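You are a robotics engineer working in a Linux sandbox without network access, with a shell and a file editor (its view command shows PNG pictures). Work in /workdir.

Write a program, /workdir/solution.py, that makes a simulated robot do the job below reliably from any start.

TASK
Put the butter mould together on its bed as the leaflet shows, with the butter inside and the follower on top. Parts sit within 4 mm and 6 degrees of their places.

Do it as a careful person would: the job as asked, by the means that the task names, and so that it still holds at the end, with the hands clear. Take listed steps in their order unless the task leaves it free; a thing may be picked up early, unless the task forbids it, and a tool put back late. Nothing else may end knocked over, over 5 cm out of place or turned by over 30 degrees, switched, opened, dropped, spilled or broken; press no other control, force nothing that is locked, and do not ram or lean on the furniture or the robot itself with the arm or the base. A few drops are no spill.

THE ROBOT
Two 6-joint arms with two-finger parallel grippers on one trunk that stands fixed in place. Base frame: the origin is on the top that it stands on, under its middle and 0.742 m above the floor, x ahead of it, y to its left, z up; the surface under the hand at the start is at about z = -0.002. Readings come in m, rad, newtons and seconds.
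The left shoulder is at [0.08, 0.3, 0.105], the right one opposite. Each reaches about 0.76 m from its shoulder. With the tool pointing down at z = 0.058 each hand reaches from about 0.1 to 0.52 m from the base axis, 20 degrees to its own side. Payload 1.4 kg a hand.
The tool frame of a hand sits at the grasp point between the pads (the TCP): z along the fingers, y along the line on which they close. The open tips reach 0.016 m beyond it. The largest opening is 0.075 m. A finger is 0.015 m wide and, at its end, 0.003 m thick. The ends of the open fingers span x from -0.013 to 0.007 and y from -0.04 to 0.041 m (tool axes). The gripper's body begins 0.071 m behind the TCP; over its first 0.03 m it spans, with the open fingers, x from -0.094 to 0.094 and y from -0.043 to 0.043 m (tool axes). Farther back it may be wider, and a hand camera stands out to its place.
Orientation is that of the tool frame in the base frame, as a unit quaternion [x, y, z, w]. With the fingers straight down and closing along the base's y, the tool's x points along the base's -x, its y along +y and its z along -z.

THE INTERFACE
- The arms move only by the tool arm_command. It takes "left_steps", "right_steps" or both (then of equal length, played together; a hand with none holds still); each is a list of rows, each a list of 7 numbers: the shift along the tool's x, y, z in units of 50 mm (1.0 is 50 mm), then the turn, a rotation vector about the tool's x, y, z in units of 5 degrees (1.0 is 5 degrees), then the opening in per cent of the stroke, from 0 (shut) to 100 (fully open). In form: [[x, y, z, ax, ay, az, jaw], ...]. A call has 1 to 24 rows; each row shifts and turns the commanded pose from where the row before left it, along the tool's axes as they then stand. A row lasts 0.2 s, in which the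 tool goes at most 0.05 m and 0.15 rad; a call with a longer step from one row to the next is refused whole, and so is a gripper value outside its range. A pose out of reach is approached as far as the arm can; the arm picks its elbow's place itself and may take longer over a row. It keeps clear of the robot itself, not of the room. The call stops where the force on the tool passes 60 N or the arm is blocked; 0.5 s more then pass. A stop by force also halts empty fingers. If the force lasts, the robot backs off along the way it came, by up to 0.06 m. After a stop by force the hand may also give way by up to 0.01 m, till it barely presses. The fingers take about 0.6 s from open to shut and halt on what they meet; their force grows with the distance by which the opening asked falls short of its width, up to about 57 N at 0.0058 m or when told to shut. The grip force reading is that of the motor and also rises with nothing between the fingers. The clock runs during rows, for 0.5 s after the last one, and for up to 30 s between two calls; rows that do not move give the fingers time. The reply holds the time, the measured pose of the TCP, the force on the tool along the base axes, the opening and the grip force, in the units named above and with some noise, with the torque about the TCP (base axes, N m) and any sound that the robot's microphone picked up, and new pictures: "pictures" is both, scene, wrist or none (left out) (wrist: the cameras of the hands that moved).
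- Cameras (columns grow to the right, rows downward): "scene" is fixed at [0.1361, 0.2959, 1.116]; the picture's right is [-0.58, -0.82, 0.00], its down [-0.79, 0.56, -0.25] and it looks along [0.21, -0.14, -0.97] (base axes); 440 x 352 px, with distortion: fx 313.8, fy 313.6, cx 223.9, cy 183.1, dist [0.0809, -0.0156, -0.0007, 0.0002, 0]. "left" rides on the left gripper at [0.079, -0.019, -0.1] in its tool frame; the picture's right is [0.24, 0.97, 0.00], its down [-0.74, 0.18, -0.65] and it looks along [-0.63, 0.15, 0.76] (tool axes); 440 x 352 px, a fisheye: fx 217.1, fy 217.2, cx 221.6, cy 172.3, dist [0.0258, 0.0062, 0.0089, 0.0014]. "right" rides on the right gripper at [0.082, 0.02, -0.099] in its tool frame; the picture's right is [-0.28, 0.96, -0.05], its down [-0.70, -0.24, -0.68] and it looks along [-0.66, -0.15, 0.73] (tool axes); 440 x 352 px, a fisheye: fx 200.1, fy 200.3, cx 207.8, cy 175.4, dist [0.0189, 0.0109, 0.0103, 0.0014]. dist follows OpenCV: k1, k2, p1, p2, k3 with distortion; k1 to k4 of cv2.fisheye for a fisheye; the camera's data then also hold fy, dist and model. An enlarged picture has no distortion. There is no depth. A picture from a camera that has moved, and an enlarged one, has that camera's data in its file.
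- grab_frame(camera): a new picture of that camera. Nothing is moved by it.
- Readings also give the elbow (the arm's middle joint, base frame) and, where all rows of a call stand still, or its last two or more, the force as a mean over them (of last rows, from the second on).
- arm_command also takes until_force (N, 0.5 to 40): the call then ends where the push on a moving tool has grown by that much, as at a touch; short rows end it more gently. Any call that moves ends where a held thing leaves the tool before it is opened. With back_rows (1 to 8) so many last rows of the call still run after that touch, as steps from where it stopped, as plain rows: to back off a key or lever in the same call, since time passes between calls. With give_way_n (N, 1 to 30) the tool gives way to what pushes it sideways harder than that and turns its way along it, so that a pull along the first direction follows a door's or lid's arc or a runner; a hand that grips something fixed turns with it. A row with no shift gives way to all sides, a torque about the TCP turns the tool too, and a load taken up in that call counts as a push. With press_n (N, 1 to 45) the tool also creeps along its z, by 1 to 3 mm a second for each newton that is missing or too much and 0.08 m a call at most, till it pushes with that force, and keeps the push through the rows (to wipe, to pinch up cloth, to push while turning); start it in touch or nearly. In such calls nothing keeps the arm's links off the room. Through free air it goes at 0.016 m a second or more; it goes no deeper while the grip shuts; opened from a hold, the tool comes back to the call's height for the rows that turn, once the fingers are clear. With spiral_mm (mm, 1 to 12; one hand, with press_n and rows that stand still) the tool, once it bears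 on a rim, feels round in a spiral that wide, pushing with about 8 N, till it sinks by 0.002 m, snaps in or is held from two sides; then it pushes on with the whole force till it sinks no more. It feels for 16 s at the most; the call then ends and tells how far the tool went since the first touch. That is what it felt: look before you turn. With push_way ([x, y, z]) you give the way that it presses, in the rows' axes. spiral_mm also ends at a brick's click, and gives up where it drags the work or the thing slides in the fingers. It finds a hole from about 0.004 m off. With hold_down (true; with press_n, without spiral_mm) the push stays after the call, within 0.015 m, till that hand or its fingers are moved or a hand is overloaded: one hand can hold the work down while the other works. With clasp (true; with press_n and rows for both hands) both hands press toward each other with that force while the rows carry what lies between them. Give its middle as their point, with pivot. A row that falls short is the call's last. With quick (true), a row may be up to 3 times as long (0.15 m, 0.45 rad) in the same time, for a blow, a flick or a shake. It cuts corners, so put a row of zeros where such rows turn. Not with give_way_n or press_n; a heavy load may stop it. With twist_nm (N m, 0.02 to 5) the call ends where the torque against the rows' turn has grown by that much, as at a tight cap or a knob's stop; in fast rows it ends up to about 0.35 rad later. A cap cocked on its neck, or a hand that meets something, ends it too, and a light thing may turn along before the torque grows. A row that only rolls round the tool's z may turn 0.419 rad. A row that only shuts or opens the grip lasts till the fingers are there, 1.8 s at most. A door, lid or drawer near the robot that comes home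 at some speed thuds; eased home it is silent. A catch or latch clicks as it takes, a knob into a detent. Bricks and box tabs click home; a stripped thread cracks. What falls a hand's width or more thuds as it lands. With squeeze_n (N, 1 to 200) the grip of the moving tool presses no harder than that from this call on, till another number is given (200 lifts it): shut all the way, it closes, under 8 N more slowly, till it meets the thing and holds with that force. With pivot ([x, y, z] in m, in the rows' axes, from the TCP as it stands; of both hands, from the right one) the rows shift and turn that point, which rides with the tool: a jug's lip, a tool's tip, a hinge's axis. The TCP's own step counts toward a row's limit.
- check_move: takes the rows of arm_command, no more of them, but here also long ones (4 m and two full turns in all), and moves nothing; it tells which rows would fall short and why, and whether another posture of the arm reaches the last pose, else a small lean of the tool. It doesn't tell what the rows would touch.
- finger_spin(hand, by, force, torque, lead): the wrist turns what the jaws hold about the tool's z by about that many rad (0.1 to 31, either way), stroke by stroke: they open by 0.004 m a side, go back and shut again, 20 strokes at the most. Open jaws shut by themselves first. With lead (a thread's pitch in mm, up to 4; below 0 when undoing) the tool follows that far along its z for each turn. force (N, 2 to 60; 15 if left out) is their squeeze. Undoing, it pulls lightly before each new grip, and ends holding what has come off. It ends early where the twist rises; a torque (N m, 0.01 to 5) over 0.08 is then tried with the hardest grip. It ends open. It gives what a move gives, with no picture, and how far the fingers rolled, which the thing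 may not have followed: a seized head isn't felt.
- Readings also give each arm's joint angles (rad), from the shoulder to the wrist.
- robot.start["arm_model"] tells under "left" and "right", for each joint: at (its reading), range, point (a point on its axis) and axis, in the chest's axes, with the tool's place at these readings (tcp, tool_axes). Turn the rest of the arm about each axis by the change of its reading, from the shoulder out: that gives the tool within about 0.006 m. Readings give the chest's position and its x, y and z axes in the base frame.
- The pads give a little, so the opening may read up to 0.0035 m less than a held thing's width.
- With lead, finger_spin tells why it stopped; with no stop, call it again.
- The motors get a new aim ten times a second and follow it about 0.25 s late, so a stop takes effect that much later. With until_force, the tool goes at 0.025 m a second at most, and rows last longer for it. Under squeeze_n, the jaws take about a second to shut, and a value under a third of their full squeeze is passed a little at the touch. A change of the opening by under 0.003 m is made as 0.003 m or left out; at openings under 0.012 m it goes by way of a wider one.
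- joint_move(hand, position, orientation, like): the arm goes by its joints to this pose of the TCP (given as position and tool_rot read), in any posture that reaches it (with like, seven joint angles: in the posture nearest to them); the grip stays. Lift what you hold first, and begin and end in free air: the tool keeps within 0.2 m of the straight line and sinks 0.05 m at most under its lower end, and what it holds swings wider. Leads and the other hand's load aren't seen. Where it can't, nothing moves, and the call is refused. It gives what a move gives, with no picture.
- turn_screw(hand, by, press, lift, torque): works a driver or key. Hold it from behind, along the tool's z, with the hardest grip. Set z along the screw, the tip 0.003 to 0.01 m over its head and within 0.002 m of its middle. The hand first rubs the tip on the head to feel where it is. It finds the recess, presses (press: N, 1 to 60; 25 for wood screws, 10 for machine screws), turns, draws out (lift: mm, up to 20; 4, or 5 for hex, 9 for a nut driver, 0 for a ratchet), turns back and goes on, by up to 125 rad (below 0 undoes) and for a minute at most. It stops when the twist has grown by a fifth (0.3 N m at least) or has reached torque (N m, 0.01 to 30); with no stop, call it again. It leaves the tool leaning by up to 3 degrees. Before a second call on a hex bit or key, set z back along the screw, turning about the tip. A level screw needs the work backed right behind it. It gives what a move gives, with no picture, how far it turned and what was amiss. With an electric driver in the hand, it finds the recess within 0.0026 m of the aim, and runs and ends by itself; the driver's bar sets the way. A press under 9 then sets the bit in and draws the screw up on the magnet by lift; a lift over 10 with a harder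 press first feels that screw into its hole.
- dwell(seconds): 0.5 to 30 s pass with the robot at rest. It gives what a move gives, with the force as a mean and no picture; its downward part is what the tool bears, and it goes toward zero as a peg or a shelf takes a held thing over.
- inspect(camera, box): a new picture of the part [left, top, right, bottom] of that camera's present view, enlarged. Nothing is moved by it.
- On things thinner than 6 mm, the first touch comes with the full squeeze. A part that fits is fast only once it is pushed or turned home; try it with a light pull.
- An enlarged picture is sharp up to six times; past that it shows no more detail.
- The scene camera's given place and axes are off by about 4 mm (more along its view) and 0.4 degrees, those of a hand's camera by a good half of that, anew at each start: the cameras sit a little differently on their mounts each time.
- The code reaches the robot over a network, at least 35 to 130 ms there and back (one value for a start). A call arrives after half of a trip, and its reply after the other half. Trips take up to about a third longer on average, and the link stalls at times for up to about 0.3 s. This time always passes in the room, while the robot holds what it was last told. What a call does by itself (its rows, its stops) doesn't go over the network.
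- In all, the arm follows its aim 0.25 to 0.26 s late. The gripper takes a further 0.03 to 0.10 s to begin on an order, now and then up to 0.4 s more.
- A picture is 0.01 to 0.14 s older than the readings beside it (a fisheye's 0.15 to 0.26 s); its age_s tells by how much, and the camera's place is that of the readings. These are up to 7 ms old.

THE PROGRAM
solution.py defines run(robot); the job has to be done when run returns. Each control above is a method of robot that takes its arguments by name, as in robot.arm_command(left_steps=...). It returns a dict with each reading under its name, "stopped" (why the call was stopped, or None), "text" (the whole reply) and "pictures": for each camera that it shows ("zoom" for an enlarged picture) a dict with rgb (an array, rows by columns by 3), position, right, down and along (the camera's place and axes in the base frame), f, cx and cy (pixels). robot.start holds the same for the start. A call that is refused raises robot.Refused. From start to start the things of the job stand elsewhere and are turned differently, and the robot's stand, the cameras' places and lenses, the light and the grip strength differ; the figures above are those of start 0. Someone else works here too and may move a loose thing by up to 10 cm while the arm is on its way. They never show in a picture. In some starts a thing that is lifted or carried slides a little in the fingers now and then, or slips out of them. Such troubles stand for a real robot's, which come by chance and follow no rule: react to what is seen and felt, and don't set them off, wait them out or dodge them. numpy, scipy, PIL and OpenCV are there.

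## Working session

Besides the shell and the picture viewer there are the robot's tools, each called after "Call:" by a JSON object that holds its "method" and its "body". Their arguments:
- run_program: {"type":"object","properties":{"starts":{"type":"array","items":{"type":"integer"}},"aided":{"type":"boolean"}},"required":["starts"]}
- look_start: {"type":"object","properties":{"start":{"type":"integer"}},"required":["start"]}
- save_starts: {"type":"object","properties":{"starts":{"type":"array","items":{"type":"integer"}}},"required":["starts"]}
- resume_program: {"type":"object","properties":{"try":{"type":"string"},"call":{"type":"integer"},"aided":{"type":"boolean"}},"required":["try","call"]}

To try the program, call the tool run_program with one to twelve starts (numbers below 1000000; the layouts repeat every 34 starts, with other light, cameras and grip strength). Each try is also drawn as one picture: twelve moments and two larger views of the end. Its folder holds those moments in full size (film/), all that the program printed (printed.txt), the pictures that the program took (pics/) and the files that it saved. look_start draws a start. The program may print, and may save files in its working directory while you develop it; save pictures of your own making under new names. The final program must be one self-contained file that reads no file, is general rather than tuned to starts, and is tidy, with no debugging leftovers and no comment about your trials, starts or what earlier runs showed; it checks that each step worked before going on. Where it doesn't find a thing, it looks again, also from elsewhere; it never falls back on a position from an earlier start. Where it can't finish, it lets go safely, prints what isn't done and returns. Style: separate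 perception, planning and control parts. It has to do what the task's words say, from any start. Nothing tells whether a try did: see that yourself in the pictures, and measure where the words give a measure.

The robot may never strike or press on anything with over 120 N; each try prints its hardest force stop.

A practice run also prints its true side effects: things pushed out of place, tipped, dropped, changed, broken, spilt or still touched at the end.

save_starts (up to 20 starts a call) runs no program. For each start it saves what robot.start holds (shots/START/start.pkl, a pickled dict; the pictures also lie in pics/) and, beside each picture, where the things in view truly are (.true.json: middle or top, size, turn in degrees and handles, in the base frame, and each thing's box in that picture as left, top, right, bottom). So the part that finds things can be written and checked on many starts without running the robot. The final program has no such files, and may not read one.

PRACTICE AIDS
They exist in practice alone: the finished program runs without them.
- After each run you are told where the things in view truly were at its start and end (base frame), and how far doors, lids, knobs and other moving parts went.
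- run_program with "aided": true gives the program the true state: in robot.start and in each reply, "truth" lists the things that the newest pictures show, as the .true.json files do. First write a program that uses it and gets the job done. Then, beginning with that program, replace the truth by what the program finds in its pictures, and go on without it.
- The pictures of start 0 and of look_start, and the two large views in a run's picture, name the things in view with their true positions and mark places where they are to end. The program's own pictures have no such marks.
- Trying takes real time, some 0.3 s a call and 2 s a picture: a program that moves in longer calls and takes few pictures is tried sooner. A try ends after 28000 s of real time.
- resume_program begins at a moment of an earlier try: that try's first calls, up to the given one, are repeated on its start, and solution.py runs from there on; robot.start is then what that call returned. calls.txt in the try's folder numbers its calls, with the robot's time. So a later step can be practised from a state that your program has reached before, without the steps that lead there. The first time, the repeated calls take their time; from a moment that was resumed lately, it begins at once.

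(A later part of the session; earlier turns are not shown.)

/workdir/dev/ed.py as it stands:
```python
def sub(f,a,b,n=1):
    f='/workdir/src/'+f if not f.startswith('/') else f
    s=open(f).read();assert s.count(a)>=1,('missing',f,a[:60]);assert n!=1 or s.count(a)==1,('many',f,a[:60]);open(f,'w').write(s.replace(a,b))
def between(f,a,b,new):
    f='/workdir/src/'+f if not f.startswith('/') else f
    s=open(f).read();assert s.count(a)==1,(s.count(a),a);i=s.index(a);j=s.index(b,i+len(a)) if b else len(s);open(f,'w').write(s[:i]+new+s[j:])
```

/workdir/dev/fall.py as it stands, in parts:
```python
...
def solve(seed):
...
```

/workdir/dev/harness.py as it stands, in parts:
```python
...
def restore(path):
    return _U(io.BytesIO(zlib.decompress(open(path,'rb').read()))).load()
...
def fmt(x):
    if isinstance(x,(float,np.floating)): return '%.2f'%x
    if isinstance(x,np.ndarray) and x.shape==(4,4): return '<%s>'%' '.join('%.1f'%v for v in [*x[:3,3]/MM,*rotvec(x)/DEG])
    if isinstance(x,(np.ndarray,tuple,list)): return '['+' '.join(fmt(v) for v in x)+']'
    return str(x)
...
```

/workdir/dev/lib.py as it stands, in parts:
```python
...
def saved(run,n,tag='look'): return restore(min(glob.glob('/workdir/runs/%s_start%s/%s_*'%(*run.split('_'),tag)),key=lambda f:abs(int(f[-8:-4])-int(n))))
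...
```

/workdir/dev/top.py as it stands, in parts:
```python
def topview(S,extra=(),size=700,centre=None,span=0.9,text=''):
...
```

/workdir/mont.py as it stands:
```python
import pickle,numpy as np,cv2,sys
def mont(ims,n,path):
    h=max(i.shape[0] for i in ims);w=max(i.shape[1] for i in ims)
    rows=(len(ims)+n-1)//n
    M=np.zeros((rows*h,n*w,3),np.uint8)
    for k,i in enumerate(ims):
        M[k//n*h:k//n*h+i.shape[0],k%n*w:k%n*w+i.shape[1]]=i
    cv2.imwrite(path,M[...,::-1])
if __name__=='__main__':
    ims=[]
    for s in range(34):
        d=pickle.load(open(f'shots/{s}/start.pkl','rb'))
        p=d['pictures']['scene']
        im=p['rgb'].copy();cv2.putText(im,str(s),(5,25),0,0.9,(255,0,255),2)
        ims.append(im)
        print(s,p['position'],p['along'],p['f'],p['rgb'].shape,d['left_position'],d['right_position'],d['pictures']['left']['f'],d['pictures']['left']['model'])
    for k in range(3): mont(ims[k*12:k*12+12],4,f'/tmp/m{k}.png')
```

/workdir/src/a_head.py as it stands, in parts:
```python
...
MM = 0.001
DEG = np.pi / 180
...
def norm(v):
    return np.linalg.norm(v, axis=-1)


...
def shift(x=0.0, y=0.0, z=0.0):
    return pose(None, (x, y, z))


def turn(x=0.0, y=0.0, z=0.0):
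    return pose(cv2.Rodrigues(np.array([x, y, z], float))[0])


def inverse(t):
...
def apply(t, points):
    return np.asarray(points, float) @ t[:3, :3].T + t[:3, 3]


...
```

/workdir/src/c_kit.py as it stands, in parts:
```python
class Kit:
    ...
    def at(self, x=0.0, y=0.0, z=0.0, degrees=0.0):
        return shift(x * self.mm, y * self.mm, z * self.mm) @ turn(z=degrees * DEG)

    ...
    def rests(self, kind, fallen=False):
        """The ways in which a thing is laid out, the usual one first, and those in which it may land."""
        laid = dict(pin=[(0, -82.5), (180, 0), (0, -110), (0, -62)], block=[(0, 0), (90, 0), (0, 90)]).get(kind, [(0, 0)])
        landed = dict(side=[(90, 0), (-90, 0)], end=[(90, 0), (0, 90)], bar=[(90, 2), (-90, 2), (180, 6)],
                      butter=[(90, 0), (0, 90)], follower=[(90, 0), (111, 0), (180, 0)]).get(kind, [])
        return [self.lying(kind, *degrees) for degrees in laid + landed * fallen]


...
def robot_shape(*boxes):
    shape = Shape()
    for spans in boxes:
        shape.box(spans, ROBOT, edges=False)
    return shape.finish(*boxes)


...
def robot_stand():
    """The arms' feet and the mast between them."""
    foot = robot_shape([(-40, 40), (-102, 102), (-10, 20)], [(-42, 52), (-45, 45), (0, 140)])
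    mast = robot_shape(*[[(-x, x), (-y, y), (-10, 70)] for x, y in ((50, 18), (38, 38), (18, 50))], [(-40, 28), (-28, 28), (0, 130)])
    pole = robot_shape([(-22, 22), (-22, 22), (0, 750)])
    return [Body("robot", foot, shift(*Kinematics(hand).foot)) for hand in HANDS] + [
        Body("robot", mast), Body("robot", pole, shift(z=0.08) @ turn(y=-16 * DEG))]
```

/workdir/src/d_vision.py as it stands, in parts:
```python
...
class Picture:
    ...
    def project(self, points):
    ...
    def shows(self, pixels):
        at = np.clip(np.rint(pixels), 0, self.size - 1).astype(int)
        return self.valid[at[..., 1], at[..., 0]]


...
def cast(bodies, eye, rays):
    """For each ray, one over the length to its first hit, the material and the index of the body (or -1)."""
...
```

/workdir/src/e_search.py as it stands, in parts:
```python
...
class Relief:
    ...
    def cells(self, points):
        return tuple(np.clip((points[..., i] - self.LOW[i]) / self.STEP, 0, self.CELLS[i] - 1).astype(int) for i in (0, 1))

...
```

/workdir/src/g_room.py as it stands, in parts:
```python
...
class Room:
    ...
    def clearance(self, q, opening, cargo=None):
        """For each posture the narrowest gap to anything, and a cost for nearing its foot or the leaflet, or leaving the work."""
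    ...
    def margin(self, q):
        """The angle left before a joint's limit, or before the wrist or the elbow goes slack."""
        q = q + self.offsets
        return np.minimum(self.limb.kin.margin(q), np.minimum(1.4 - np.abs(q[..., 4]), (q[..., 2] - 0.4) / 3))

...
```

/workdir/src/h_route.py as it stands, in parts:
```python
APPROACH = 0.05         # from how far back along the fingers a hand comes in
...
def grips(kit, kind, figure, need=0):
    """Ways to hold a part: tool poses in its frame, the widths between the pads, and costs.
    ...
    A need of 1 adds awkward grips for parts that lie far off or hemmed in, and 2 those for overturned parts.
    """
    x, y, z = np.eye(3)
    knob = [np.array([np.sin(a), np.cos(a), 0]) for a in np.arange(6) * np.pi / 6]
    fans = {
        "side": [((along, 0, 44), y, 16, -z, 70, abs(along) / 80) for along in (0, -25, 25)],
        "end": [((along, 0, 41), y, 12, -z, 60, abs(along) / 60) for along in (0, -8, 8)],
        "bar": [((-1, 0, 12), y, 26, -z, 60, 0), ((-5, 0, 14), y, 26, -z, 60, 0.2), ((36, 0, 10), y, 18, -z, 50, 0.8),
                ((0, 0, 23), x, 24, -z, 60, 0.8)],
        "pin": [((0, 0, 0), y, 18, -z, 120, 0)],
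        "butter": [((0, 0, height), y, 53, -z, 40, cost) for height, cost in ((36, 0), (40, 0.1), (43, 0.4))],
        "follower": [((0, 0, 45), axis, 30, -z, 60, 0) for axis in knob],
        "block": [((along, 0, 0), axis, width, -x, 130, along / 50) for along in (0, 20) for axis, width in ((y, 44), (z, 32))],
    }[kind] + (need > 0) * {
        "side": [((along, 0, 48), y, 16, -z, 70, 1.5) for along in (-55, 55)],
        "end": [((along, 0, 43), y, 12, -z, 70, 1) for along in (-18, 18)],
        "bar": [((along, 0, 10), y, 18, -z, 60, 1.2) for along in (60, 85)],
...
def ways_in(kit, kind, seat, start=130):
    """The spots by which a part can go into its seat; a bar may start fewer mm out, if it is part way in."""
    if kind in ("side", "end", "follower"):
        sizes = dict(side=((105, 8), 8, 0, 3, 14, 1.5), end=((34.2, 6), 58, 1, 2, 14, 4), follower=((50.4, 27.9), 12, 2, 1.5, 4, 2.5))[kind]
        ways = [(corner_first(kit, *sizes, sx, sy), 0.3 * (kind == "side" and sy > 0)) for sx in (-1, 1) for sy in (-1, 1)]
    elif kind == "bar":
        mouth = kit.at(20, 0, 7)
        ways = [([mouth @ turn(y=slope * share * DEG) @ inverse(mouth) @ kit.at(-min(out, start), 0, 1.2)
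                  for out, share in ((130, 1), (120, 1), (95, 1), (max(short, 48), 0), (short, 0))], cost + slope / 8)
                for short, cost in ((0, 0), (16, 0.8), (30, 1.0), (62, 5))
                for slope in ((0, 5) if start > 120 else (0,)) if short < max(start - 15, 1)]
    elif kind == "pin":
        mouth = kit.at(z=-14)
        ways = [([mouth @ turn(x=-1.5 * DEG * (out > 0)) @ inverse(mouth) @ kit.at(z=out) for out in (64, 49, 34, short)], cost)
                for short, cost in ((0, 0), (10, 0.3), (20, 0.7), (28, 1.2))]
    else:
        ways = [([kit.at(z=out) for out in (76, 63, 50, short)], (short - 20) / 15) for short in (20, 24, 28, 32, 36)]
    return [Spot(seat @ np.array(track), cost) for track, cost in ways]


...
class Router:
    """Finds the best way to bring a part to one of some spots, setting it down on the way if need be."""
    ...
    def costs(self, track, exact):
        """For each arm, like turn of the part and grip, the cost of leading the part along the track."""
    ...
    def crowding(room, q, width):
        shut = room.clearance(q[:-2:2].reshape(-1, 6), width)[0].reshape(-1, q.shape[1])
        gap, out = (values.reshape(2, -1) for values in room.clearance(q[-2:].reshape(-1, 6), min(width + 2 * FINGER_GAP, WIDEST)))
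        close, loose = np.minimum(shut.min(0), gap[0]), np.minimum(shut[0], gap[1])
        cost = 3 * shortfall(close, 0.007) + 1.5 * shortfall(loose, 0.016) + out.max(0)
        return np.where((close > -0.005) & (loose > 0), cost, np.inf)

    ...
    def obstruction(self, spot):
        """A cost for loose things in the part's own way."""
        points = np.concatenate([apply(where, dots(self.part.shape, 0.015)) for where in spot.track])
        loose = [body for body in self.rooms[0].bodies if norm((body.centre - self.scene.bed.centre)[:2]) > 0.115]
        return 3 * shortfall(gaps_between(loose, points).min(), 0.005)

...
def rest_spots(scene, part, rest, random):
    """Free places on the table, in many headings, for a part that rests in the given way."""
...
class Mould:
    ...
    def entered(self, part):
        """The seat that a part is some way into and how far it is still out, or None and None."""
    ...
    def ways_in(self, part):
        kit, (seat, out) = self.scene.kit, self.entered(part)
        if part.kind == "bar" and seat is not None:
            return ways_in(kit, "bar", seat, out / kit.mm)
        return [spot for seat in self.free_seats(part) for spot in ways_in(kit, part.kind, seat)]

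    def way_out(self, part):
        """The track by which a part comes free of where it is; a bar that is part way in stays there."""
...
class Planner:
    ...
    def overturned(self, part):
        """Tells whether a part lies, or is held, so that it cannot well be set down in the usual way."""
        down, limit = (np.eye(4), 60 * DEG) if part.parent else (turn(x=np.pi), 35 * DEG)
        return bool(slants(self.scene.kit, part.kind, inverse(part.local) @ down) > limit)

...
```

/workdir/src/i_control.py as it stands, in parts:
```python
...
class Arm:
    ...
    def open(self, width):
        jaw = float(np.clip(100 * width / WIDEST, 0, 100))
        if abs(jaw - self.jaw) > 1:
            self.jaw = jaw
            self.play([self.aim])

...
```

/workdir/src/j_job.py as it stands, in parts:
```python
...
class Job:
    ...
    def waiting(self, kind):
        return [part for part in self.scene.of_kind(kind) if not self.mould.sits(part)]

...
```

```bash
cd /workdir && cat dev/lib.py dev/top.py dev/why.py dev/ed.py dev/tr.py | cut -c1-260
```

```text
import sys,glob,pickle,json,time,os
sys.path.insert(0,'/workdir')
for f in sorted(glob.glob('/workdir/src/*.py'))+['/workdir/dev/harness.py']: exec(compile(open(f).read(),f,'exec'))
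from mont import mont
VERB+=os.environ.get('V','').split()
def draw(pic,bodies,others=(),k=2,gain=1.3,text=None):
    o=Outline(pic,bodies,others,2.0)
    im=cv2.resize(np.clip(pic.rgb*gain,0,255).astype(np.uint8),None,fx=k,fy=k,interpolation=cv2.INTER_CUBIC)
    cols=[(0,255,0),(0,255,255),(255,0,255),(255,255,255),(80,140,255),(255,0,0)]
    for p,i in zip(o.pixels,o.owner):
        x,y=np.rint((p+0.5)*k-0.5).astype(int); im[y,x]=cols[i%6]
        if k>1: im[y,x+1]=cols[i%6]
    if text: cv2.putText(im,text,(4,16),0,0.5,(255,255,0),1)
    return im
def saved(run,n,tag='look'): return restore(min(glob.glob('/workdir/runs/%s_start%s/%s_*'%(*run.split('_'),tag)),key=lambda f:abs(int(f[-8:-4])-int(n))))
def crop(p,b,others,k=3,size=420,text=None):
    im=np.pad(draw(p,[b],others,k),((size,size),(size,size),(0,0)));u=np.clip(np.int32(p.project(b.centre)*k),0,p.size*k)+size//2;im=im[u[1]:u[1]+size,u[0]:u[0]+size].copy()
    if text: cv2.putText(im,text,(4,16),0,0.5,(255,255,0),1)
    return im
def topview(S,extra=(),size=700,centre=None,span=0.9,text=''):
    im=np.full((size,size,3),235,np.uint8);c=np.array([0.35,0.1]) if centre is None else centre[:2]
    px=lambda p:np.int32(np.column_stack([size/2-(p[:,1]-c[1])*size/span,size/2-(p[:,0]-c[0])*size/span]))
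    for b in sorted(S.bodies+S.cameras.stand+list(extra),key=lambda b:b.centre[2]):
        for bl in b.shape.blocks:
            P=cv2.convexHull(px(apply(b.world,list(itertools.product(*bl)))))
            col=dict(bed=(120,80,60),holder=(170,100,60),side=(230,190,110),end=(240,210,130),bar=(200,110,50),pin=(220,200,0),butter=(255,255,170),follower=(220,170,120),block=(150,70,40)).get(b.kind,(150,150,150))
            cv2.fillConvexPoly(im,P,col);cv2.polylines(im,[P],True,(255,0,0) if b in extra else (0,0,0))
    cv2.putText(im,text,(4,16),0,0.5,(0,0,0));return im
exec(open('/workdir/dev/syn.py').read().split("if __name__")[0])
def top(S,p,text):
    im=np.full((380,440,3),255,np.uint8);f=lambda P:np.int32(np.stack([220-P[...,1]*400,340-P[...,0]*400],-1))
    for u in f(S.cells[S.bare>.6]): cv2.circle(im,tuple(u),1,(215,240,215),-1)
    for b in S.bodies+S.cameras.stand[:3]:
        for k in b.shape.blocks[:1 if b.kind=='leaflet' else 9]: cv2.polylines(im,[cv2.convexHull(f(apply(b.world,list(itertools.product(*k)))))],True,(255,0,0) if b is p else (0,0,255) if b.kind=='robot' else (0,0,0))
    cv2.putText(im,text,(4,16),0,.5,(200,0,200));return im
ims=[]
for a in sys.argv[1:]:
    s,k=a.split(':');S=scene_of(s);r=planall(S,[s],k)
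    if not r: continue
    p,goals=r;src=np.array([shift(z=.035)@p.local,p.local])
    R=Router(S,p,grips(S.kit,k,S.cameras.limbs['left'].figure,True));f=lambda c:'%d/%s'%(np.isfinite(c).sum(),fmt(c.min((1,2))))
    G=np.array([R.costs(g.track,True).min((1,2))+R.obstruction(g)+g.cost for g in goals]);G0=np.array([R.costs(g.track,False).min((1,2))+g.cost for g in goals])
    print(a,'src',f(R.costs(src,False)),f(R.costs(src,True)),'goals',fmt(G0.min(0)),fmt(G.min(0)));ims.append(top(S,p,a))
mont(ims,4,'/tmp/a.png')
def sub(f,a,b,n=1):
    f='/workdir/src/'+f if not f.startswith('/') else f
    s=open(f).read();assert s.count(a)>=1,('missing',f,a[:60]);assert n!=1 or s.count(a)==1,('many',f,a[:60]);open(f,'w').write(s.replace(a,b))
def between(f,a,b,new):
    f='/workdir/src/'+f if not f.startswith('/') else f
    s=open(f).read();assert s.count(a)==1,(s.count(a),a);i=s.index(a);j=s.index(b,i+len(a)) if b else len(s);open(f,'w').write(s[:i]+new+s[j:])
# tr.py 018_343 side 120 140 : truth track (changes only)
import json,sys
r,k,a,b=sys.argv[1:5];T=json.load(open('/workdir/runs/%s_start%s/truth.json'%tuple(r.split('_'))));last=None
for n,t in T:
    if int(a)<=n<=int(b) and t:
        o=[(*[round(v*1000) for v in x['centre']],round(x['yaw']),x['tilt']) for x in t if k in x['name']]
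        if o!=last: print(n,o)
        last=o
```

```bash
cd /workdir && export OMP_NUM_THREADS=1 OPENBLAS_NUM_THREADS=1 && cat > dev/stuck.py <<'EOF'
# stuck.py RUN n kind : why no route from a checkpoint
exec(open('/workdir/dev/lib.py').read());exec(open('/workdir/dev/top.py').read())
job=saved(sys.argv[1],sys.argv[2],'ck');S=job.scene;k=sys.argv[3]
for p in job.waiting(k):
    src=job.mould.way_out(p);goals=job.mould.ways_in(p);print(fmt(p.world),len(goals),job.mould.entered(p)[1],'over',job.planner.overturned(p))
    for need in (0,1):
        R=Router(S,p,grips(S.kit,k,S.cameras.limbs['left'].figure,need));f=lambda c:'%d/%s'%(np.isfinite(c).sum(),fmt(c.min((1,2))))
        G=np.array([R.costs(g.track,True).min((1,2))+R.obstruction(g)+g.cost for g in goals]);G0=np.array([R.costs(g.track,False).min((1,2))+g.cost for g in goals])
        print(need,'src',f(R.costs(src,False)),f(R.costs(src,True)),'goals',fmt(G0),fmt(G))
    rs=rest_spots(S,p,S.kit.rests(k)[0],np.random.default_rng(0));print('rests',len(rs))
im=topview(S);px=lambda p:(int(350-(p[1]-0.1)*700/.9),int(350-(p[0]-.35)*700/.9))
for c in S.cells[S.bare>.6]: cv2.circle(im,px(c),1,(0,200,0),-1)
for r in rs: cv2.circle(im,px(r.track[-1,:3,3]),2,(0,0,255),-1)
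cv2.imwrite('/tmp/a.png',im[...,::-1])
EOF
python dev/stuck.py 025_343 1003 bar
```

```text
<172.1 -174.8 -6.5 0.1 -0.3 -15.1> 8 None over False
0 src 100/[0.08 0.00] 69/[0.08 0.00] goals [[0.00 0.34] [0.63 0.97] [0.80 1.14] [1.43 1.77] [1.00 1.34] [1.63 1.97] [5.00 5.34] [5.63 5.97]] [[inf inf] [inf inf] [inf inf] [inf inf] [inf inf] [inf inf] [inf inf] [inf inf]]
1 src 136/[0.08 0.00] 94/[0.08 0.00] goals [[0.00 0.34] [0.63 0.97] [0.80 1.14] [1.43 1.77] [1.00 1.34] [1.63 1.97] [5.00 5.34] [5.63 5.97]] [[inf inf] [inf inf] [inf inf] [inf inf] [inf inf] [inf inf] [inf inf] [inf inf]]
rests 562
```

View /tmp/a.png

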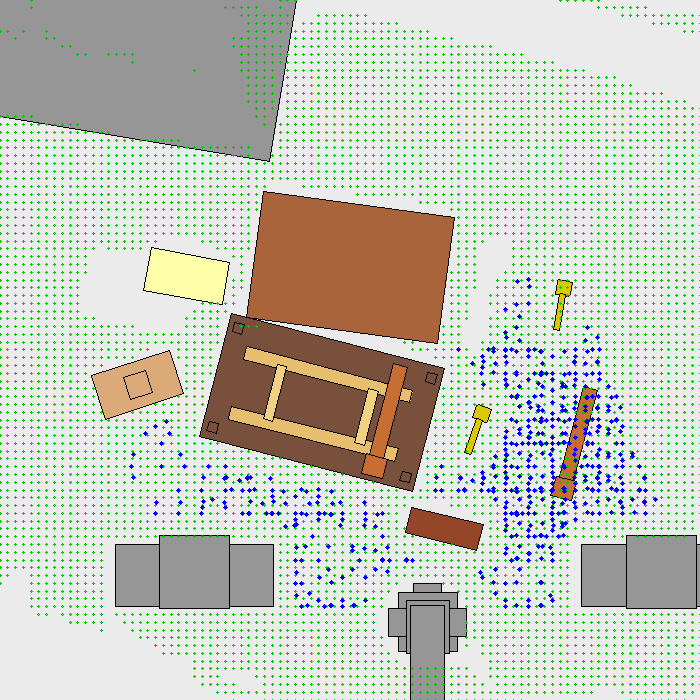

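```bash
cd /workdir && sed -n 130,218p src/c_kit.py; ls runs/025_start343/film | head -20
```

```text
def robot_shape(*boxes):
    shape = Shape()
    for spans in boxes:
        shape.box(spans, ROBOT, edges=False)
    return shape.finish(*boxes)


class Figure:
    """The bulk of one arm: solids that hide things from a camera, and balls that keep it off them."""

    FINGER = np.array([(16, -3, 7, 3), (-15, -29, 10, 7.5), (-37, -49, 12, 17), (-48, -66, 13, 22),
                       (-54, -90, 13, 24), (-71, -92, 13, 24)], float)     # z, least x, most x, thickness
    FINGER_EDGES = np.array([[(-1.4, -0.05, 15.8), (-5, -0.3, 13), (-16.1, -0.35, 0), (-33.9, 0.8, -20), (-48.9, 1.8, -37)],
                             [(6.2, 0.3, 15.9), (8.5, 2.0, 12), (7.7, 4.55, 0), (8.3, 7.1, -15), (8.1, 13.8, -30)]])
    PALM = robot_shape([(-100, 12), (-45, 45), (-92, -62)], [(-75, -13), (-31, 31), (-200, -92)])
    LINKS = [robot_shape([(-33, 33), (-38, 38), (-35, 295)]),
             robot_shape([(-92, -28), (-32, 32), (0, 280)], [(-92, 38), (-48, 48), (-38, 75)]),
             robot_shape([(-92, 36), (-38, 38), (-112, 35)])]
    CAMERA = robot_shape([(-16, 16), (-16, 16), (-20, 14)])

    def __init__(self, hand, mount):
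        self.kin, self.mount = Kinematics(hand), mount
        self.fingers = {sign: self.finger(sign) for sign in (-1, 1)}
        self.gloves = {sign: self.glove(sign) for sign in (-1, 1)}
        self.stalk = Shape()
        ends = np.array([(-20, 0, -120), mount[:3, 3] / MM - (0, 0, 5)])
        self.stalk.solid([end + (0, y, z) for end in ends for y in (-7, 7) for z in (-7, 7)], ROBOT, False)
        self.stalk.finish()

    @classmethod
    def finger(cls, sign):
        """The part of a finger by whose outline its own camera finds its place."""
        shape, edges = Shape(1.0, 1.0), cls.FINGER_EDGES * (1, sign, 1)
        shape.line(*edges[:, 0])
        for i in range(edges.shape[1] - 1):
            inner, outer = edges[:, i:i + 2]
            shape.solid([*inner, *outer, *(outer * (1, 0.1, 1))], ROBOT, False)
            shape.line(*inner)
            shape.line(*outer)
        return shape.finish()

    @classmethod
    def glove(cls, sign):
        shape = Shape()
        for upper, lower in zip(cls.FINGER, cls.FINGER[1:]):
            shape.solid([(x, sign * y, z + 0.5) for z, x0, x1, thick in (upper, lower)
                         for x in (x0 - 1, x1) for y in (-0.4, thick + 0.5)], ROBOT, False)
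        return shape.finish()

    def link_poses(self, q):
        q = np.asarray(q, float)
        points = self.kin.chain(q)[0]
        out = np.zeros(q.shape[:-1] + (3, 4, 4))
        out[..., :3, :3] = axis_turns(2, q[..., :1]) @ axis_turns(1, np.cumsum(q[..., 1:4], -1))
        out[..., :3, 3], out[..., 3, 3] = points[..., [0, 1, 3], :], 1
        return out

    def hand_balls(self, opening):
        """Centres (tool frame) and radii of balls that cover the hand, with some room to spare."""
        balls = []
        for z in (14.5, 10, 4, -4, -14, -26, -38, -50, -62):
            x0, x1, thick = (np.interp(-z, -self.FINGER[:, 0], self.FINGER[:, i]) for i in (1, 2, 3))
            r = thick / 2
            for x in np.linspace(x0 + r, x1 - r, int((x1 - x0) / max(thick, 9)) + 1):
                balls += [(x, sign * (opening / MM / 2 + r), z, r + (15 - z) * 0.07) for sign in (-1, 1)]
        balls += [(x, y, -80, 22) for x in (-84, -44, -4) for y in (-29, 0, 29)]
        balls += [(-50, 0, -112, 45), (-44, 0, -140, 40), (-44, 0, -170, 45)]
        camera = self.mount[:3, 3] / MM
        balls += [(*camera, 25), (*(0.65 * camera + (-7, 0, -45)), 14), (*(0.35 * camera + (-13, 0, -80)), 14)]
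        return np.array(balls) * MM

    def arm_balls(self, q):
        """Centres (world) and radii of balls that cover upper arm, forearm and wrist."""
        local = np.array([(0, 0, 70, 45), (0, 0, 135, 42), (0, 0, 200, 42), (1, 0, 0, 58), (1, -55, 40, 55),
                          (1, -60, 110, 42), (1, -60, 175, 42), (2, 0, -74, 50), (2, -55, -55, 48), (2, -60, 0, 50)])
        poses = self.link_poses(q)[..., local[:, 0], :3, :]
        centres = poses[..., 3] + (poses[..., 0] * local[:, 1:2] + poses[..., 2] * local[:, 2:3]) * MM
        return centres, local[:, 3] * MM


def robot_stand():
    """The arms' feet and the mast between them."""
    foot = robot_shape([(-40, 40), (-102, 102), (-10, 20)], [(-42, 52), (-45, 45), (0, 140)])
    mast = robot_shape(*[[(-x, x), (-y, y), (-10, 70)] for x, y in ((50, 18), (38, 38), (18, 50))], [(-40, 28), (-28, 28), (0, 130)])
    pole = robot_shape([(-22, 22), (-22, 22), (0, 750)])
    return [Body("robot", foot, shift(*Kinematics(hand).foot)) for hand in HANDS] + [
        Body("robot", mast), Body("robot", pole, shift(z=0.08) @ turn(y=-16 * DEG))]
00_0s.png
01_62s.png
02_98s.png
03_140s.png
04_195s.png
05_277s.png
06_385s.png
07_516s.png
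08_708s.png
09_825s.png
10_966s.png
11_1090s.png
```

```bash
cd /workdir && export OMP_NUM_THREADS=1 OPENBLAS_NUM_THREADS=1 && cat > /tmp/f.py <<'EOF'
exec(open('/workdir/dev/lib.py').read())
ims=[]
for f in sorted(glob.glob('/workdir/runs/025_start343/look_*'))+sorted(glob.glob('/workdir/runs/025_start343/survey_*')):
    o=restore(f);S=o[0]
    for p in o[-1]:
        for b in S.cameras.stand[:2]:
            c=apply(b.world,(0.045,0,0.04));u=p.project(c[None])
            if p.shows(u).all() and (u>40).all() and (u<p.size-40).all() and cast([r for r in p.robot if r is not b and r not in S.cameras.stand],p.eye,(c-p.eye)[None])[0][0]<1:
                ims.append((p.focal[0]/norm(p.eye-c),f[-14:],p,b))
    ims=sorted(ims,key=lambda a:-a[0])[:6]
out=[]
for sc,f,p,b in ims:
    k=max(1,int(2500/sc));im=cv2.resize(np.clip(p.rgb*1.5,0,255).astype(np.uint8),None,fx=k,fy=k,interpolation=cv2.INTER_CUBIC)
    for bl in b.shape.blocks:
        C=np.array(list(itertools.product(*bl)))
        for i in range(8):
            for j in range(i):
                if (C[i]!=C[j]).sum()==1:
                    P=p.project(apply(b.world,np.linspace(C[i],C[j],12)))*k
                    for q in P: cv2.circle(im,tuple(np.int32(q)),1,(0,255,0),-1)
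    u=np.int32(p.project(apply(b.world,(0.03,0,0.04))[None])[0]*k);im=np.pad(im,((250,250),(250,250),(0,0)));out.append(im[u[1]:u[1]+500,u[0]:u[0]+500]);print(f,sc,fmt(p.eye))
mont(out,3,'/tmp/a.png')
EOF
python /tmp/f.py
```

```text
urvey_0108.pkl 1772.109366218563 [0.37 0.29 0.28]
/look_0556.pkl 1742.5053039914008 [0.15 0.18 0.04]
/look_0548.pkl 1732.045730565755 [0.15 0.18 0.05]
/look_0543.pkl 1625.8685893355007 [0.15 0.18 0.08]
urvey_0515.pkl 1570.7761587749496 [0.40 0.19 0.29]
/look_0694.pkl 1540.36569723786 [0.17 -0.02 0.07]
```

View /tmp/a.png

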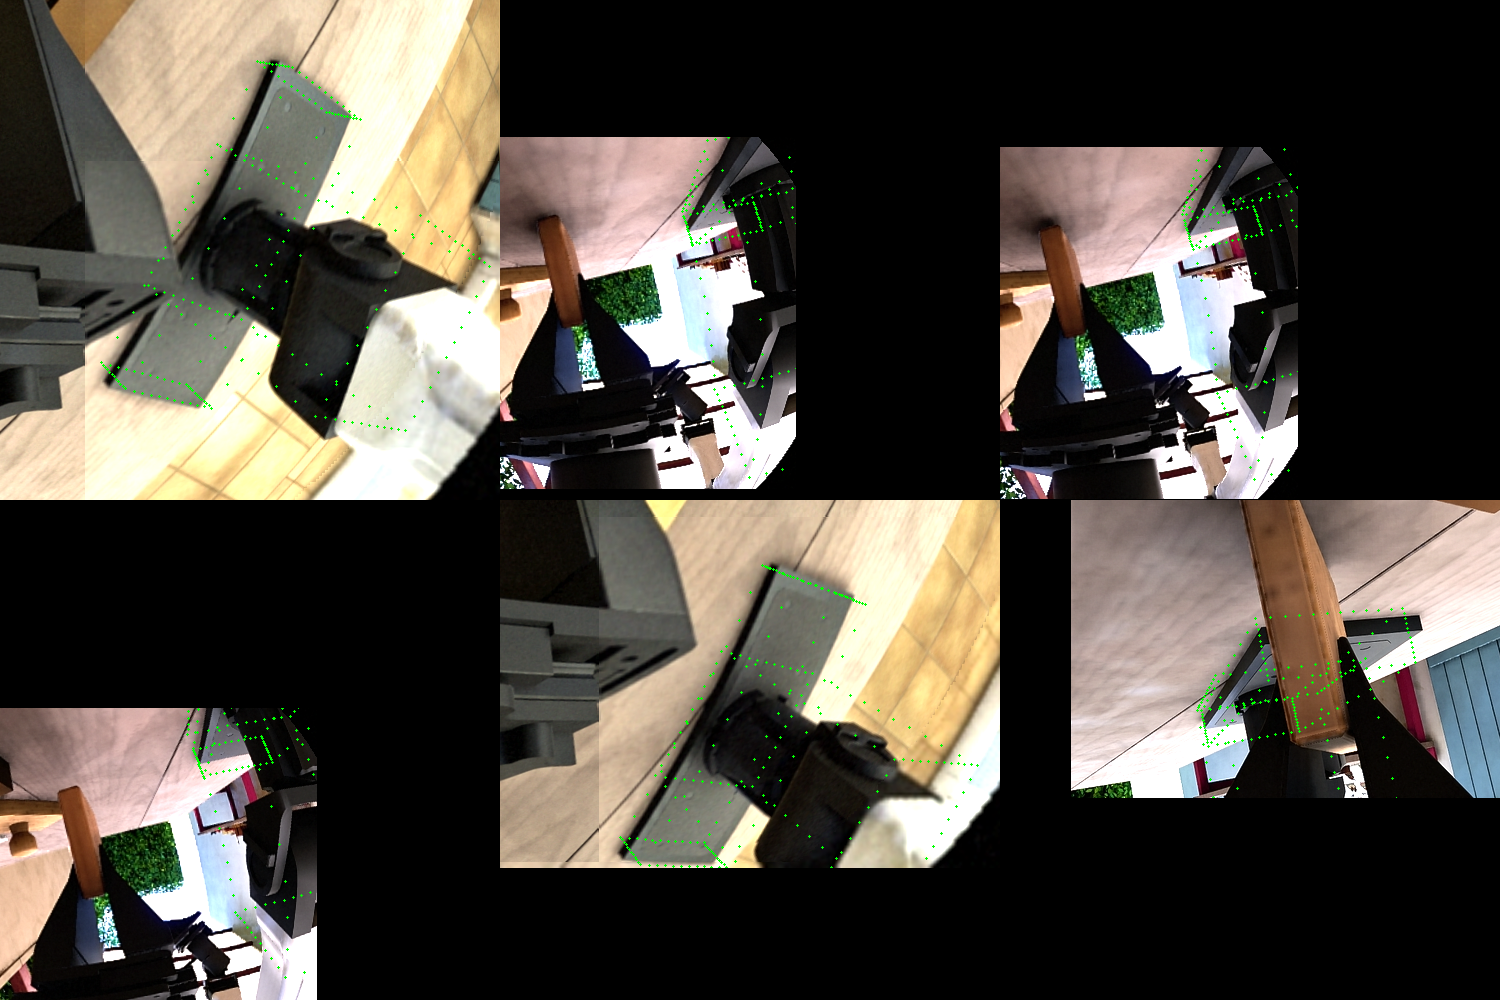

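```bash
cd /workdir && export OMP_NUM_THREADS=1 OPENBLAS_NUM_THREADS=1 && cat > /tmp/f.py <<'EOF'
exec(open('/workdir/dev/lib.py').read())
job=saved('025_343',1003,'ck');S=job.scene;p=job.waiting('bar')[0];goals=job.mould.ways_in(p)
if len(sys.argv)>1: S.cameras.stand=robot_stand()
R=Router(S,p,grips(S.kit,'bar',S.cameras.limbs['left'].figure,1))
res=[]
for gi,g in enumerate(goals):
  for room in R.rooms:
    for k,(grip,w) in enumerate(zip(R.grips,R.widths)):
        T=g.track@grip;T=np.concatenate([T,T[-1:]@shift(z=-APPROACH)]);q=room.limb.kin.solve(T);m=room.margin(q)
        if m.min()<0.04: continue
        gap=np.append(room.clearance(q[:-2],w)[0],room.clearance(q[-2:],w+0.008)[0])
        res.append((min(gap[:-1].min()+.005,gap[0],gap[-1]),gi,room.limb.hand,fmt(grip),fmt(gap/MM),m.min()))
for r in sorted(res,key=lambda r:-r[0])[:14]: print(*r)
EOF
python /tmp/f.py; cat dev/syn.py | cut -c1-250
```

```text
-0.0033817001432180404 5 left <88.2 0.0 18.5 0.0 180.0 0.0> [10.04 8.04 -8.38 -3.64 -4.35 15.87] 0.35632845793119183
-0.0041844784282147884 4 left <88.2 0.0 18.5 0.0 180.0 0.0> [-4.18 -2.11 -6.05 -3.64 -4.35 15.87] 0.35632845793119183
-0.004499251842498779 4 left <89.6 0.0 18.6 -0.0 -170.0 -0.0> [4.01 -0.64 -9.50 -5.61 -7.69 14.94] 0.1915039133017833
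-0.005216168127954006 6 left <62.0 0.0 18.5 0.0 180.0 0.0> [-4.48 -4.48 -2.11 -10.21 -10.22 19.82] 0.3499593928402833
-0.005216168127954006 7 left <62.0 0.0 18.5 0.0 180.0 0.0> [-1.03 4.77 8.04 -10.21 -10.22 19.82] 0.3499593928402833
-0.00522497471421957 6 left <88.2 0.0 18.5 0.0 180.0 0.0> [-4.18 -2.11 -6.05 -10.22 -10.22 15.34] 0.3594335019013972
-0.00522497471421957 7 left <88.2 0.0 18.5 0.0 180.0 0.0> [10.04 8.04 -8.38 -10.22 -10.22 15.34] 0.3594335019013972
-0.0053380802273750305 1 left <38.2 0.0 18.6 -0.0 -170.0 -0.0> [-5.34 -0.51 4.90 -7.56 -7.39 14.96] 0.21104925179719802
-0.0053380802273750305 3 left <38.2 0.0 18.6 -0.0 -170.0 -0.0> [-5.34 -0.51 4.90 -7.56 -10.18 14.39] 0.2228032601724086
-0.0053380802273750305 7 left <38.2 0.0 18.6 -0.0 -170.0 -0.0> [-5.34 -0.51 4.90 -5.98 -6.00 29.52] 0.23327531196625895
-0.005354011319577694 2 left <88.2 0.0 18.5 0.0 180.0 0.0> [-4.18 -2.11 -6.05 -3.64 -10.35 15.86] 0.3496704072589163
-0.005354011319577694 3 left <88.2 0.0 18.5 0.0 180.0 0.0> [10.04 8.04 -8.38 -3.64 -10.35 15.86] 0.3496704072589163
-0.005433207266032696 6 left <63.4 0.0 18.6 -0.0 -170.0 -0.0> [0.76 4.62 -0.64 -10.42 -10.43 15.37] 0.2321330462057638
-0.005433207266032696 7 left <63.4 0.0 18.6 -0.0 -170.0 -0.0> [7.24 5.00 -0.05 -10.42 -10.43 15.37] 0.2321330462057638
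# synthetic scenes for the planner: syn.py seeds...   (layout = seed%34; seeds>=34 shuffle loose things)
exec(open('/workdir/dev/lib.py').read())
BASE=restore('sv/s131.pkl')[0]
BASE.cameras.stand=robot_stand()
for l in BASE.cameras.limbs.values(): l.calibration=Calibration(l.kin)
def gap(a,b): return min(gaps_to(q.shape.blocks,apply(inverse(q.world)@p.world,dots(p.shape,.012))).min() for p,q in((a,b),(b,a)) if p.kind!='leaflet' and p.kind!='robot')
def synth(seed):
    s=seed%34;T={};r=np.random.default_rng(seed)
    for f in glob.glob(f'shots/{s}/pics/*.true.json'):
        for t in json.load(open(f))['things']:
            if not any(k[0]==t['name'] and norm(np.subtract(k[1],t['centre']))<.01 for k in T): T[t['name'],tuple(t['centre'])]=t
    if not any(k[0]=='board holder' for k in T): return None
    g=lambda n:[t for t in T.values() if t['name']==n]
    S=Scene(BASE.cameras);h=g('board holder')[0];K=S.kit=Kit(h['size'][0]/.236);S.level=h['foot_top_z'][0]
    S.holder=K.body('holder',shift(*h['centre'][:2],S.level)@turn(z=h['yaw']*DEG))
    S.bodies=[S.holder]+[K.body(k,S.holder.local@w) for k,w in K.in_holder()]
    loose=[]
    for n,k in (('tie bar','bar'),('brass pin','pin'),('butter pat','butter'),('knobbed follower','follower'),('pin holder','block')):
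        for t in g(n):
            rest=K.rests(k)[int(t['tilt']>150 if k=='pin' else k=='block' and t['tilt']>45)]
            loose.append(K.body(k,shift(*t['centre'][:2],S.level+.008*(k=='butter'))@turn(z=(t['yaw']+90*(k=='bar'))*DEG)@rest))
    best=(-9,)
    for _ in range(40):
        bed=K.body('bed',S.holder.local@shift(r.normal()*.04,r.uniform(-.23,-.18)*K.scale,22*K.mm)@turn(z=r.normal()*8*DEG))
        v=min(gap(bed,b) for b in loose*(seed<34)+[S.holder]+S.cameras.stand)
        if v>best[0]: best=v,bed
        if v>.008: break
    S.bed=best[1];S.bodies+=[S.bed,leaflet(1,S.bed.local@shift(-.39,.25,-22*K.mm))]
    for b in loose:
        w=b.local
        for i in range(300):
            if seed>=34 or i:
                c=apply(w,b.shape.centre);b.local=shift(*(c+np.append(r.normal(size=2)*(.02+i*.0003),0)))@turn(z=r.uniform(0,6.28))@shift(*-c)@w
            if min(gap(b,o) for o in S.bodies+S.cameras.stand)>(.004 if seed>=34 else -.004): break
        S.bodies.append(b)
    y=apply(inverse(S.bed.local),np.pad(S.cells,((0,0),(0,0),(0,1))))[...,1];S.bare[:]=(y>-.24)&(y<.33)
    return S
routes={}
def debug(tag,*a):
    if tag=='route': routes[a[1]]=a[-1]
def planall(S,o,stop=None):
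    t=time.time();P=Planner(S);M=P.mould
    for kind in S.kit.seats():
        parts=[p for p in S.of_kind(kind) if not M.sits(p)];extra=0
        while parts and M.free_seats(parts[0]):
            leg=P.cheapest([P.carry(p,M.ways_in(p)) for p in parts]);cost=leg.cost if leg else np.inf;rt=routes[cost] if leg else None
            p=leg.part if leg else parts[0];goals=M.ways_in(p);seats=M.free_seats(p);n=len(goals)//len(seats)
            if stop==kind and cost>P.DEAR: return p,goals
            if cost>P.DEAR and extra<3:
                extra+=1;x=P.shove(p,cost)
                if x: o.append('(%.0f shove %.0f)'%(cost,x.cost));p.local=x.spot.track[-1];continue
                x=P.clearing(p,goals,cost)
                if x: o.append('(%.0f clear %s %.0f)'%(cost,x[0].part.kind,x[0].cost));x[0].part.local=x[0].spot.track[-1];continue
            o.append('%s %s'%(kind[:3],'%.0f:%s%d'%(leg.cost,''.join('LR'[a] for a,g,i in rt),rt[-1][2]%n) if leg else 'NONE'))
            p.local=seats[rt[-1][2]//n if leg else 0];parts.remove(p)
    print(*o,'%.0fs'%(time.time()-t),flush=True)
def scene_of(a):
    if a[0]=='r': return restore(sorted(glob.glob('runs/%s_start%s/ck_*'%tuple(a[1:].split('_'))))[-1]).scene
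    if a[0]!='s': return synth(int(a))
    S=restore(f'sv/{a}.pkl')[0];L=S.of_kind('leaflet')[0];S.bodies.remove(L);S.bodies.append(leaflet(L.shape.mm/MM,L.local));S.cameras.stand=robot_stand();return S
if __name__=='__main__':
    for a in sys.argv[1:]:
        S=scene_of(a)
        if S: planall(S,[a])
```

```bash
cd /workdir && export OMP_NUM_THREADS=1 OPENBLAS_NUM_THREADS=1 && cat > /tmp/e.py <<'EOF'
exec(open('/workdir/dev/ed.py').read())
sub('c_kit.py','''    foot = robot_shape([(-40, 40), (-102, 102), (-10, 20)], [(-42, 52), (-45, 45), (0, 140)])
''','''    foot = robot_shape([(-39, 39), (-102, 102), (-10, 20)], *[[(-x, x), (-y, y), (0, 75)] for x, y in ((37, 20), (30, 30), (20, 37))],
                       *[[(-x, x + 12), (-y, y), (72, 138)] for x, y in ((40, 28), (30, 40), (18, 48))])
''')
EOF
python /tmp/e.py; sed -i 's/if m.min()<0.04: continue/if m.min()<0.0 or grip[0,3]>0.075: continue/' /tmp/f.py; python /tmp/f.py 1; ls runs | grep -E "_start2[0-9][0-9]" | tr '\n' ' '
```

```text
-0.005216168127954006 6 left <62.0 0.0 18.5 0.0 180.0 0.0> [-4.43 -2.03 5.65 -10.21 -10.22 19.82] 0.3499593928402833
-0.005216168127954006 7 left <62.0 0.0 18.5 0.0 180.0 0.0> [-1.03 4.77 8.04 -10.21 -10.22 19.82] 0.3499593928402833
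-0.0053380802273750305 1 left <38.2 0.0 18.6 -0.0 -170.0 -0.0> [-5.34 -0.51 4.90 -7.56 -7.39 14.96] 0.21104925179719802
-0.0053380802273750305 3 left <38.2 0.0 18.6 -0.0 -170.0 -0.0> [-5.34 -0.51 4.90 -7.56 -10.18 14.39] 0.2228032601724086
-0.0053380802273750305 7 left <38.2 0.0 18.6 -0.0 -170.0 -0.0> [-5.34 -0.51 4.90 -5.98 -6.00 29.52] 0.23327531196625895
-0.005433207266032696 6 left <63.4 0.0 18.6 -0.0 -170.0 -0.0> [0.76 4.62 -0.64 -10.42 -10.43 15.37] 0.2321330462057638
-0.005433207266032696 7 left <63.4 0.0 18.6 -0.0 -170.0 -0.0> [7.24 5.00 -0.05 -10.42 -10.43 15.37] 0.2321330462057638
-0.005658394545316696 6 left <39.6 0.0 18.4 -0.0 -160.0 -0.0> [-5.36 -4.24 -8.97 -10.64 -10.66 21.18] 0.12973502236342083
-0.005658394545316696 7 left <39.6 0.0 18.4 -0.0 -160.0 -0.0> [0.31 -3.88 -8.67 -10.64 -10.66 21.18] 0.12973502236342083
-0.0058693960309028625 7 left <60.6 0.0 18.2 0.0 170.0 0.0> [-5.87 -2.99 -1.43 -6.46 -6.46 24.89] 0.4600735696676177
-0.006078923940658569 0 left <63.4 0.0 18.6 -0.0 -170.0 -0.0> [0.76 4.62 -0.64 -11.08 -7.71 14.94] 0.18531162735454365
-0.006078923940658569 1 left <63.4 0.0 18.6 -0.0 -170.0 -0.0> [7.24 5.00 -0.05 -11.08 -7.71 14.94] 0.18531162735454365
-0.006078923940658569 2 left <63.4 0.0 18.6 -0.0 -170.0 -0.0> [0.76 4.62 -0.64 -11.08 -7.40 14.95] 0.20357399484063587
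-0.006078923940658569 3 left <63.4 0.0 18.6 -0.0 -170.0 -0.0> [7.24 5.00 -0.05 -11.08 -7.40 14.95] 0.20357399484063587
```

```bash
cd /workdir && export OMP_NUM_THREADS=1 OPENBLAS_NUM_THREADS=1 && sed -i 's/for room in R.rooms:/for room in R.rooms[1:]:/' /tmp/f.py; python /tmp/f.py 1 | head -8; ls runs | cut -d_ -f1 | uniq -c | tr '\n' ' '; ls sv | tr '\n' ' '; df -h /workdir | tail -1; du -sh runs
```

```text
-0.01282355934381485 3 right <0.0 -7.4 27.3 -90.7 90.7 52.4> [-12.82 -7.49 13.92 25.83 -4.74 -2.26] 0.4235154522457843
-0.01282355934381485 5 right <0.0 -7.4 27.3 -90.7 90.7 52.4> [-12.82 -7.49 13.92 25.83 5.61 12.23] 0.4235154522457843
-0.01282355934381485 7 right <0.0 -7.4 27.3 -90.7 90.7 52.4> [-12.82 -7.49 13.92 30.46 30.46 36.38] 0.4235154522457843
-0.016772886738181114 1 right <0.0 -6.8 28.5 -97.5 97.5 45.5> [-16.77 -10.98 9.74 29.37 -11.06 8.45] 0.34154493025753024
-0.016772886738181114 3 right <0.0 -6.8 28.5 -97.5 97.5 45.5> [-16.77 -10.98 9.74 29.37 -0.77 13.61] 0.34154493025753024
-0.016772886738181114 5 right <0.0 -6.8 28.5 -97.5 97.5 45.5> [-16.77 -10.98 9.74 29.37 10.80 26.36] 0.34154493025753024
-0.016772886738181114 7 right <0.0 -6.8 28.5 -97.5 97.5 45.5> [-16.77 -10.98 9.74 30.15 26.35 40.00] 0.34154493025753024
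-0.017742250114679337 1 right <0.0 -7.4 27.3 -90.7 90.7 52.4> [-12.82 -7.49 13.92 25.83 -13.19 -17.74] 0.4235154522457843
     12 010       1 012       1 013       1 014       3 017       9 018       2 019       3 020       3 021       2 022       1 023       1 024       3 025 pre104.pkl pre107.pkl pre110.pkl pre112.pkl pre115.pkl pre121.pkl pre126.pkl pre129.pkl pre131.pkl pre132.pkl pre133.pkl pre134.pkl s104.pkl s107.pkl s110.pkl s112.pkl s115.pkl s121.pkl s126.pkl s129.pkl s131.pkl s132.pkl s133.pkl s134.pkl /dev/vda        252G   36G   46G  45% /
34G	runs
```

```bash
cd /workdir && export OMP_NUM_THREADS=1 OPENBLAS_NUM_THREADS=1 && rm -rf runs/0{10,12,13,14,17,18,19,20,21,22,23,24}_*/pics runs/0{12,13,14,17,18,19,20,21,22,23,24}_*/look_* runs/025*/pics; du -sh runs; cat > /tmp/e.py <<'EOF'
exec(open('/workdir/dev/ed.py').read())
between('h_route.py','''        mouth = kit.at(20, 0, 7)
''','''    elif kind == "pin":''','''        mouth, slants = kit.at(20, 0, 7), [(0, 0)] + [(5, 0), (3, -6), (3, 6)] * (start > 120)
        ways = [([mouth @ turn(y=slope * np.sign(share) * DEG, z=swerve * share * DEG) @ inverse(mouth) @ kit.at(-min(out, start), 0, 1.2)
                  for out, share in ((130, 2.8), (120, 1.3), (95, 0.6), (max(short, 48), 0), (short, 0))], cost + slope / 8 + abs(swerve) / 4)
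                for short, cost in ((0, 0), (16, 0.8), (30, 1.0), (62, 5)) for slope, swerve in slants if short < max(start - 15, 1)]
''')
sub('h_route.py','mouth, slants = kit','mouth, angles = kit');sub('h_route.py','swerve in slants','swerve in angles')
sub('h_route.py','((0, 0, 23), x, 24, -z, 60, 0.8)','((0, 0, 23), x, 24, -z, 70, 0.8)')
sub('h_route.py','q[:-2:2].reshape','q[:-2:1 + (len(q) > 7)].reshape')
EOF
python /tmp/e.py; python /tmp/f.py 1 | head -5; ls runs; for r in 017_340 017_370 018_343 018_345 018_346 018_347 018_348 018_364 019_341 019_344 020_342; do echo r$r; done > /tmp/rs; sed -i "s/if a\[0\]=='r': return restore(sorted(glob.glob('runs\/%s_start%s\/ck_\*'%tuple(a\[1:\].split('_'))))\[-1\]).scene/if a[0]=='r':\n        for f in sorted(glob.glob('runs\/%s_start%s\/ck_*'%tuple(a[1:].split('_')))):\n            S=restore(f).scene;S.cameras.stand=robot_stand()\n            if not S.missing(): return S\n        return None/" dev/syn.py; cat /tmp/rs | xargs -P2 -n6 python dev/syn.py
```

```text
9.6G	runs
0.006133209560066462 11 right <0.0 -7.4 27.3 -90.7 90.7 52.4> [18.09 1.13 16.55 25.83 5.61 12.23] 0.4450248636744458
0.006133209560066462 15 right <0.0 -7.4 27.3 -90.7 90.7 52.4> [18.09 1.13 16.55 30.46 30.46 36.38] 0.44427900484290833
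0.005998436938971281 15 right <0.0 -7.9 25.9 -83.7 83.7 58.6> [15.17 1.00 14.15 7.12 7.12 24.22] 0.505792400977183
0.005932881608605385 11 right <0.0 -7.9 25.9 -83.7 83.7 58.6> [15.17 1.00 14.15 7.12 0.93 11.36] 0.5065078104286083
0.0048080232180655 11 right <0.0 -6.8 28.5 -97.5 97.5 45.5> [18.50 -0.19 11.12 29.37 10.80 26.36] 0.36564440918836755
010_start104
010_start107
010_start110
010_start112
010_start115
010_start121
010_start126
010_start129
010_start131
010_start132
010_start133
010_start134
012_start131
013_start131
014_start131
017_start340
017_start364
017_start370
018_start341
018_start342
018_start343
018_start344
018_start345
018_start346
018_start347
018_start348
018_start364
019_start341
019_start344
020_start341
020_start342
020_start346
021_start340
021_start342
021_start346
022_start342
022_start346
023_start342
024_start342
025_start343
025_start345
025_start347
r017_340 sid 1:R2 sid 5:RL0 end 1:L0 end 1:L0 bar 2:L8 bar 4:L5 pin 3:L3 pin 5:LL3 but 2:L4 fol 0:L0 5s
r018_364 sid 3:R0 sid 9:RR1 end 1:R0 end 1:R1 bar 2:R8 bar 5:LR8 pin 5:RR3 pin 5:RR3 but 3:R4 fol 0:R0 10s
r020_342 sid 1:R1 sid 3:RL0 end 0:R0 end 1:L0 bar 1:L0 bar 2:L0 pin 3:L3 pin 4:R2 (inf shove 5) but 7:RL4 fol 1:L0 6s
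r017_370 sid 0:R1 sid 1:R1 end 0:R2 end 0:R0 bar 2:L8 bar 7:LL0 pin 4:LR1 pin 4:L3 but 11:RL4 fol 1:L0 12s
r018_343 sid 0:L0 sid 1:L1 end 0:L0 end 0:L1 bar 1:R4 bar 11:RR11 pin 2:R3 pin 5:RL3 but 1:L3 fol 0:L0 9s
r018_345 sid 1:L0 sid 5:LR0 end 0:R0 end 0:L1 bar 1:R0 bar 4:R9 pin 3:R3 (14 clear block 0) pin 5:RR3 but 4:LR3 fol 0:R0 16sTraceback (most recent call last):
  File "/workdir/dev/syn.py", line 68, in <module>
    if S: planall(S,[a])
          ~~~~~~~^^^^^^^
  File "/workdir/dev/syn.py", line 46, in planall
    leg=P.cheapest([P.carry(p,M.ways_in(p)) for p in parts]);cost=leg.cost if leg else np.inf;rt=routes[cost] if leg else None
                                                                                                 ~~~~~~^^^^^^
KeyError: np.float64(9.491167181646881)
```

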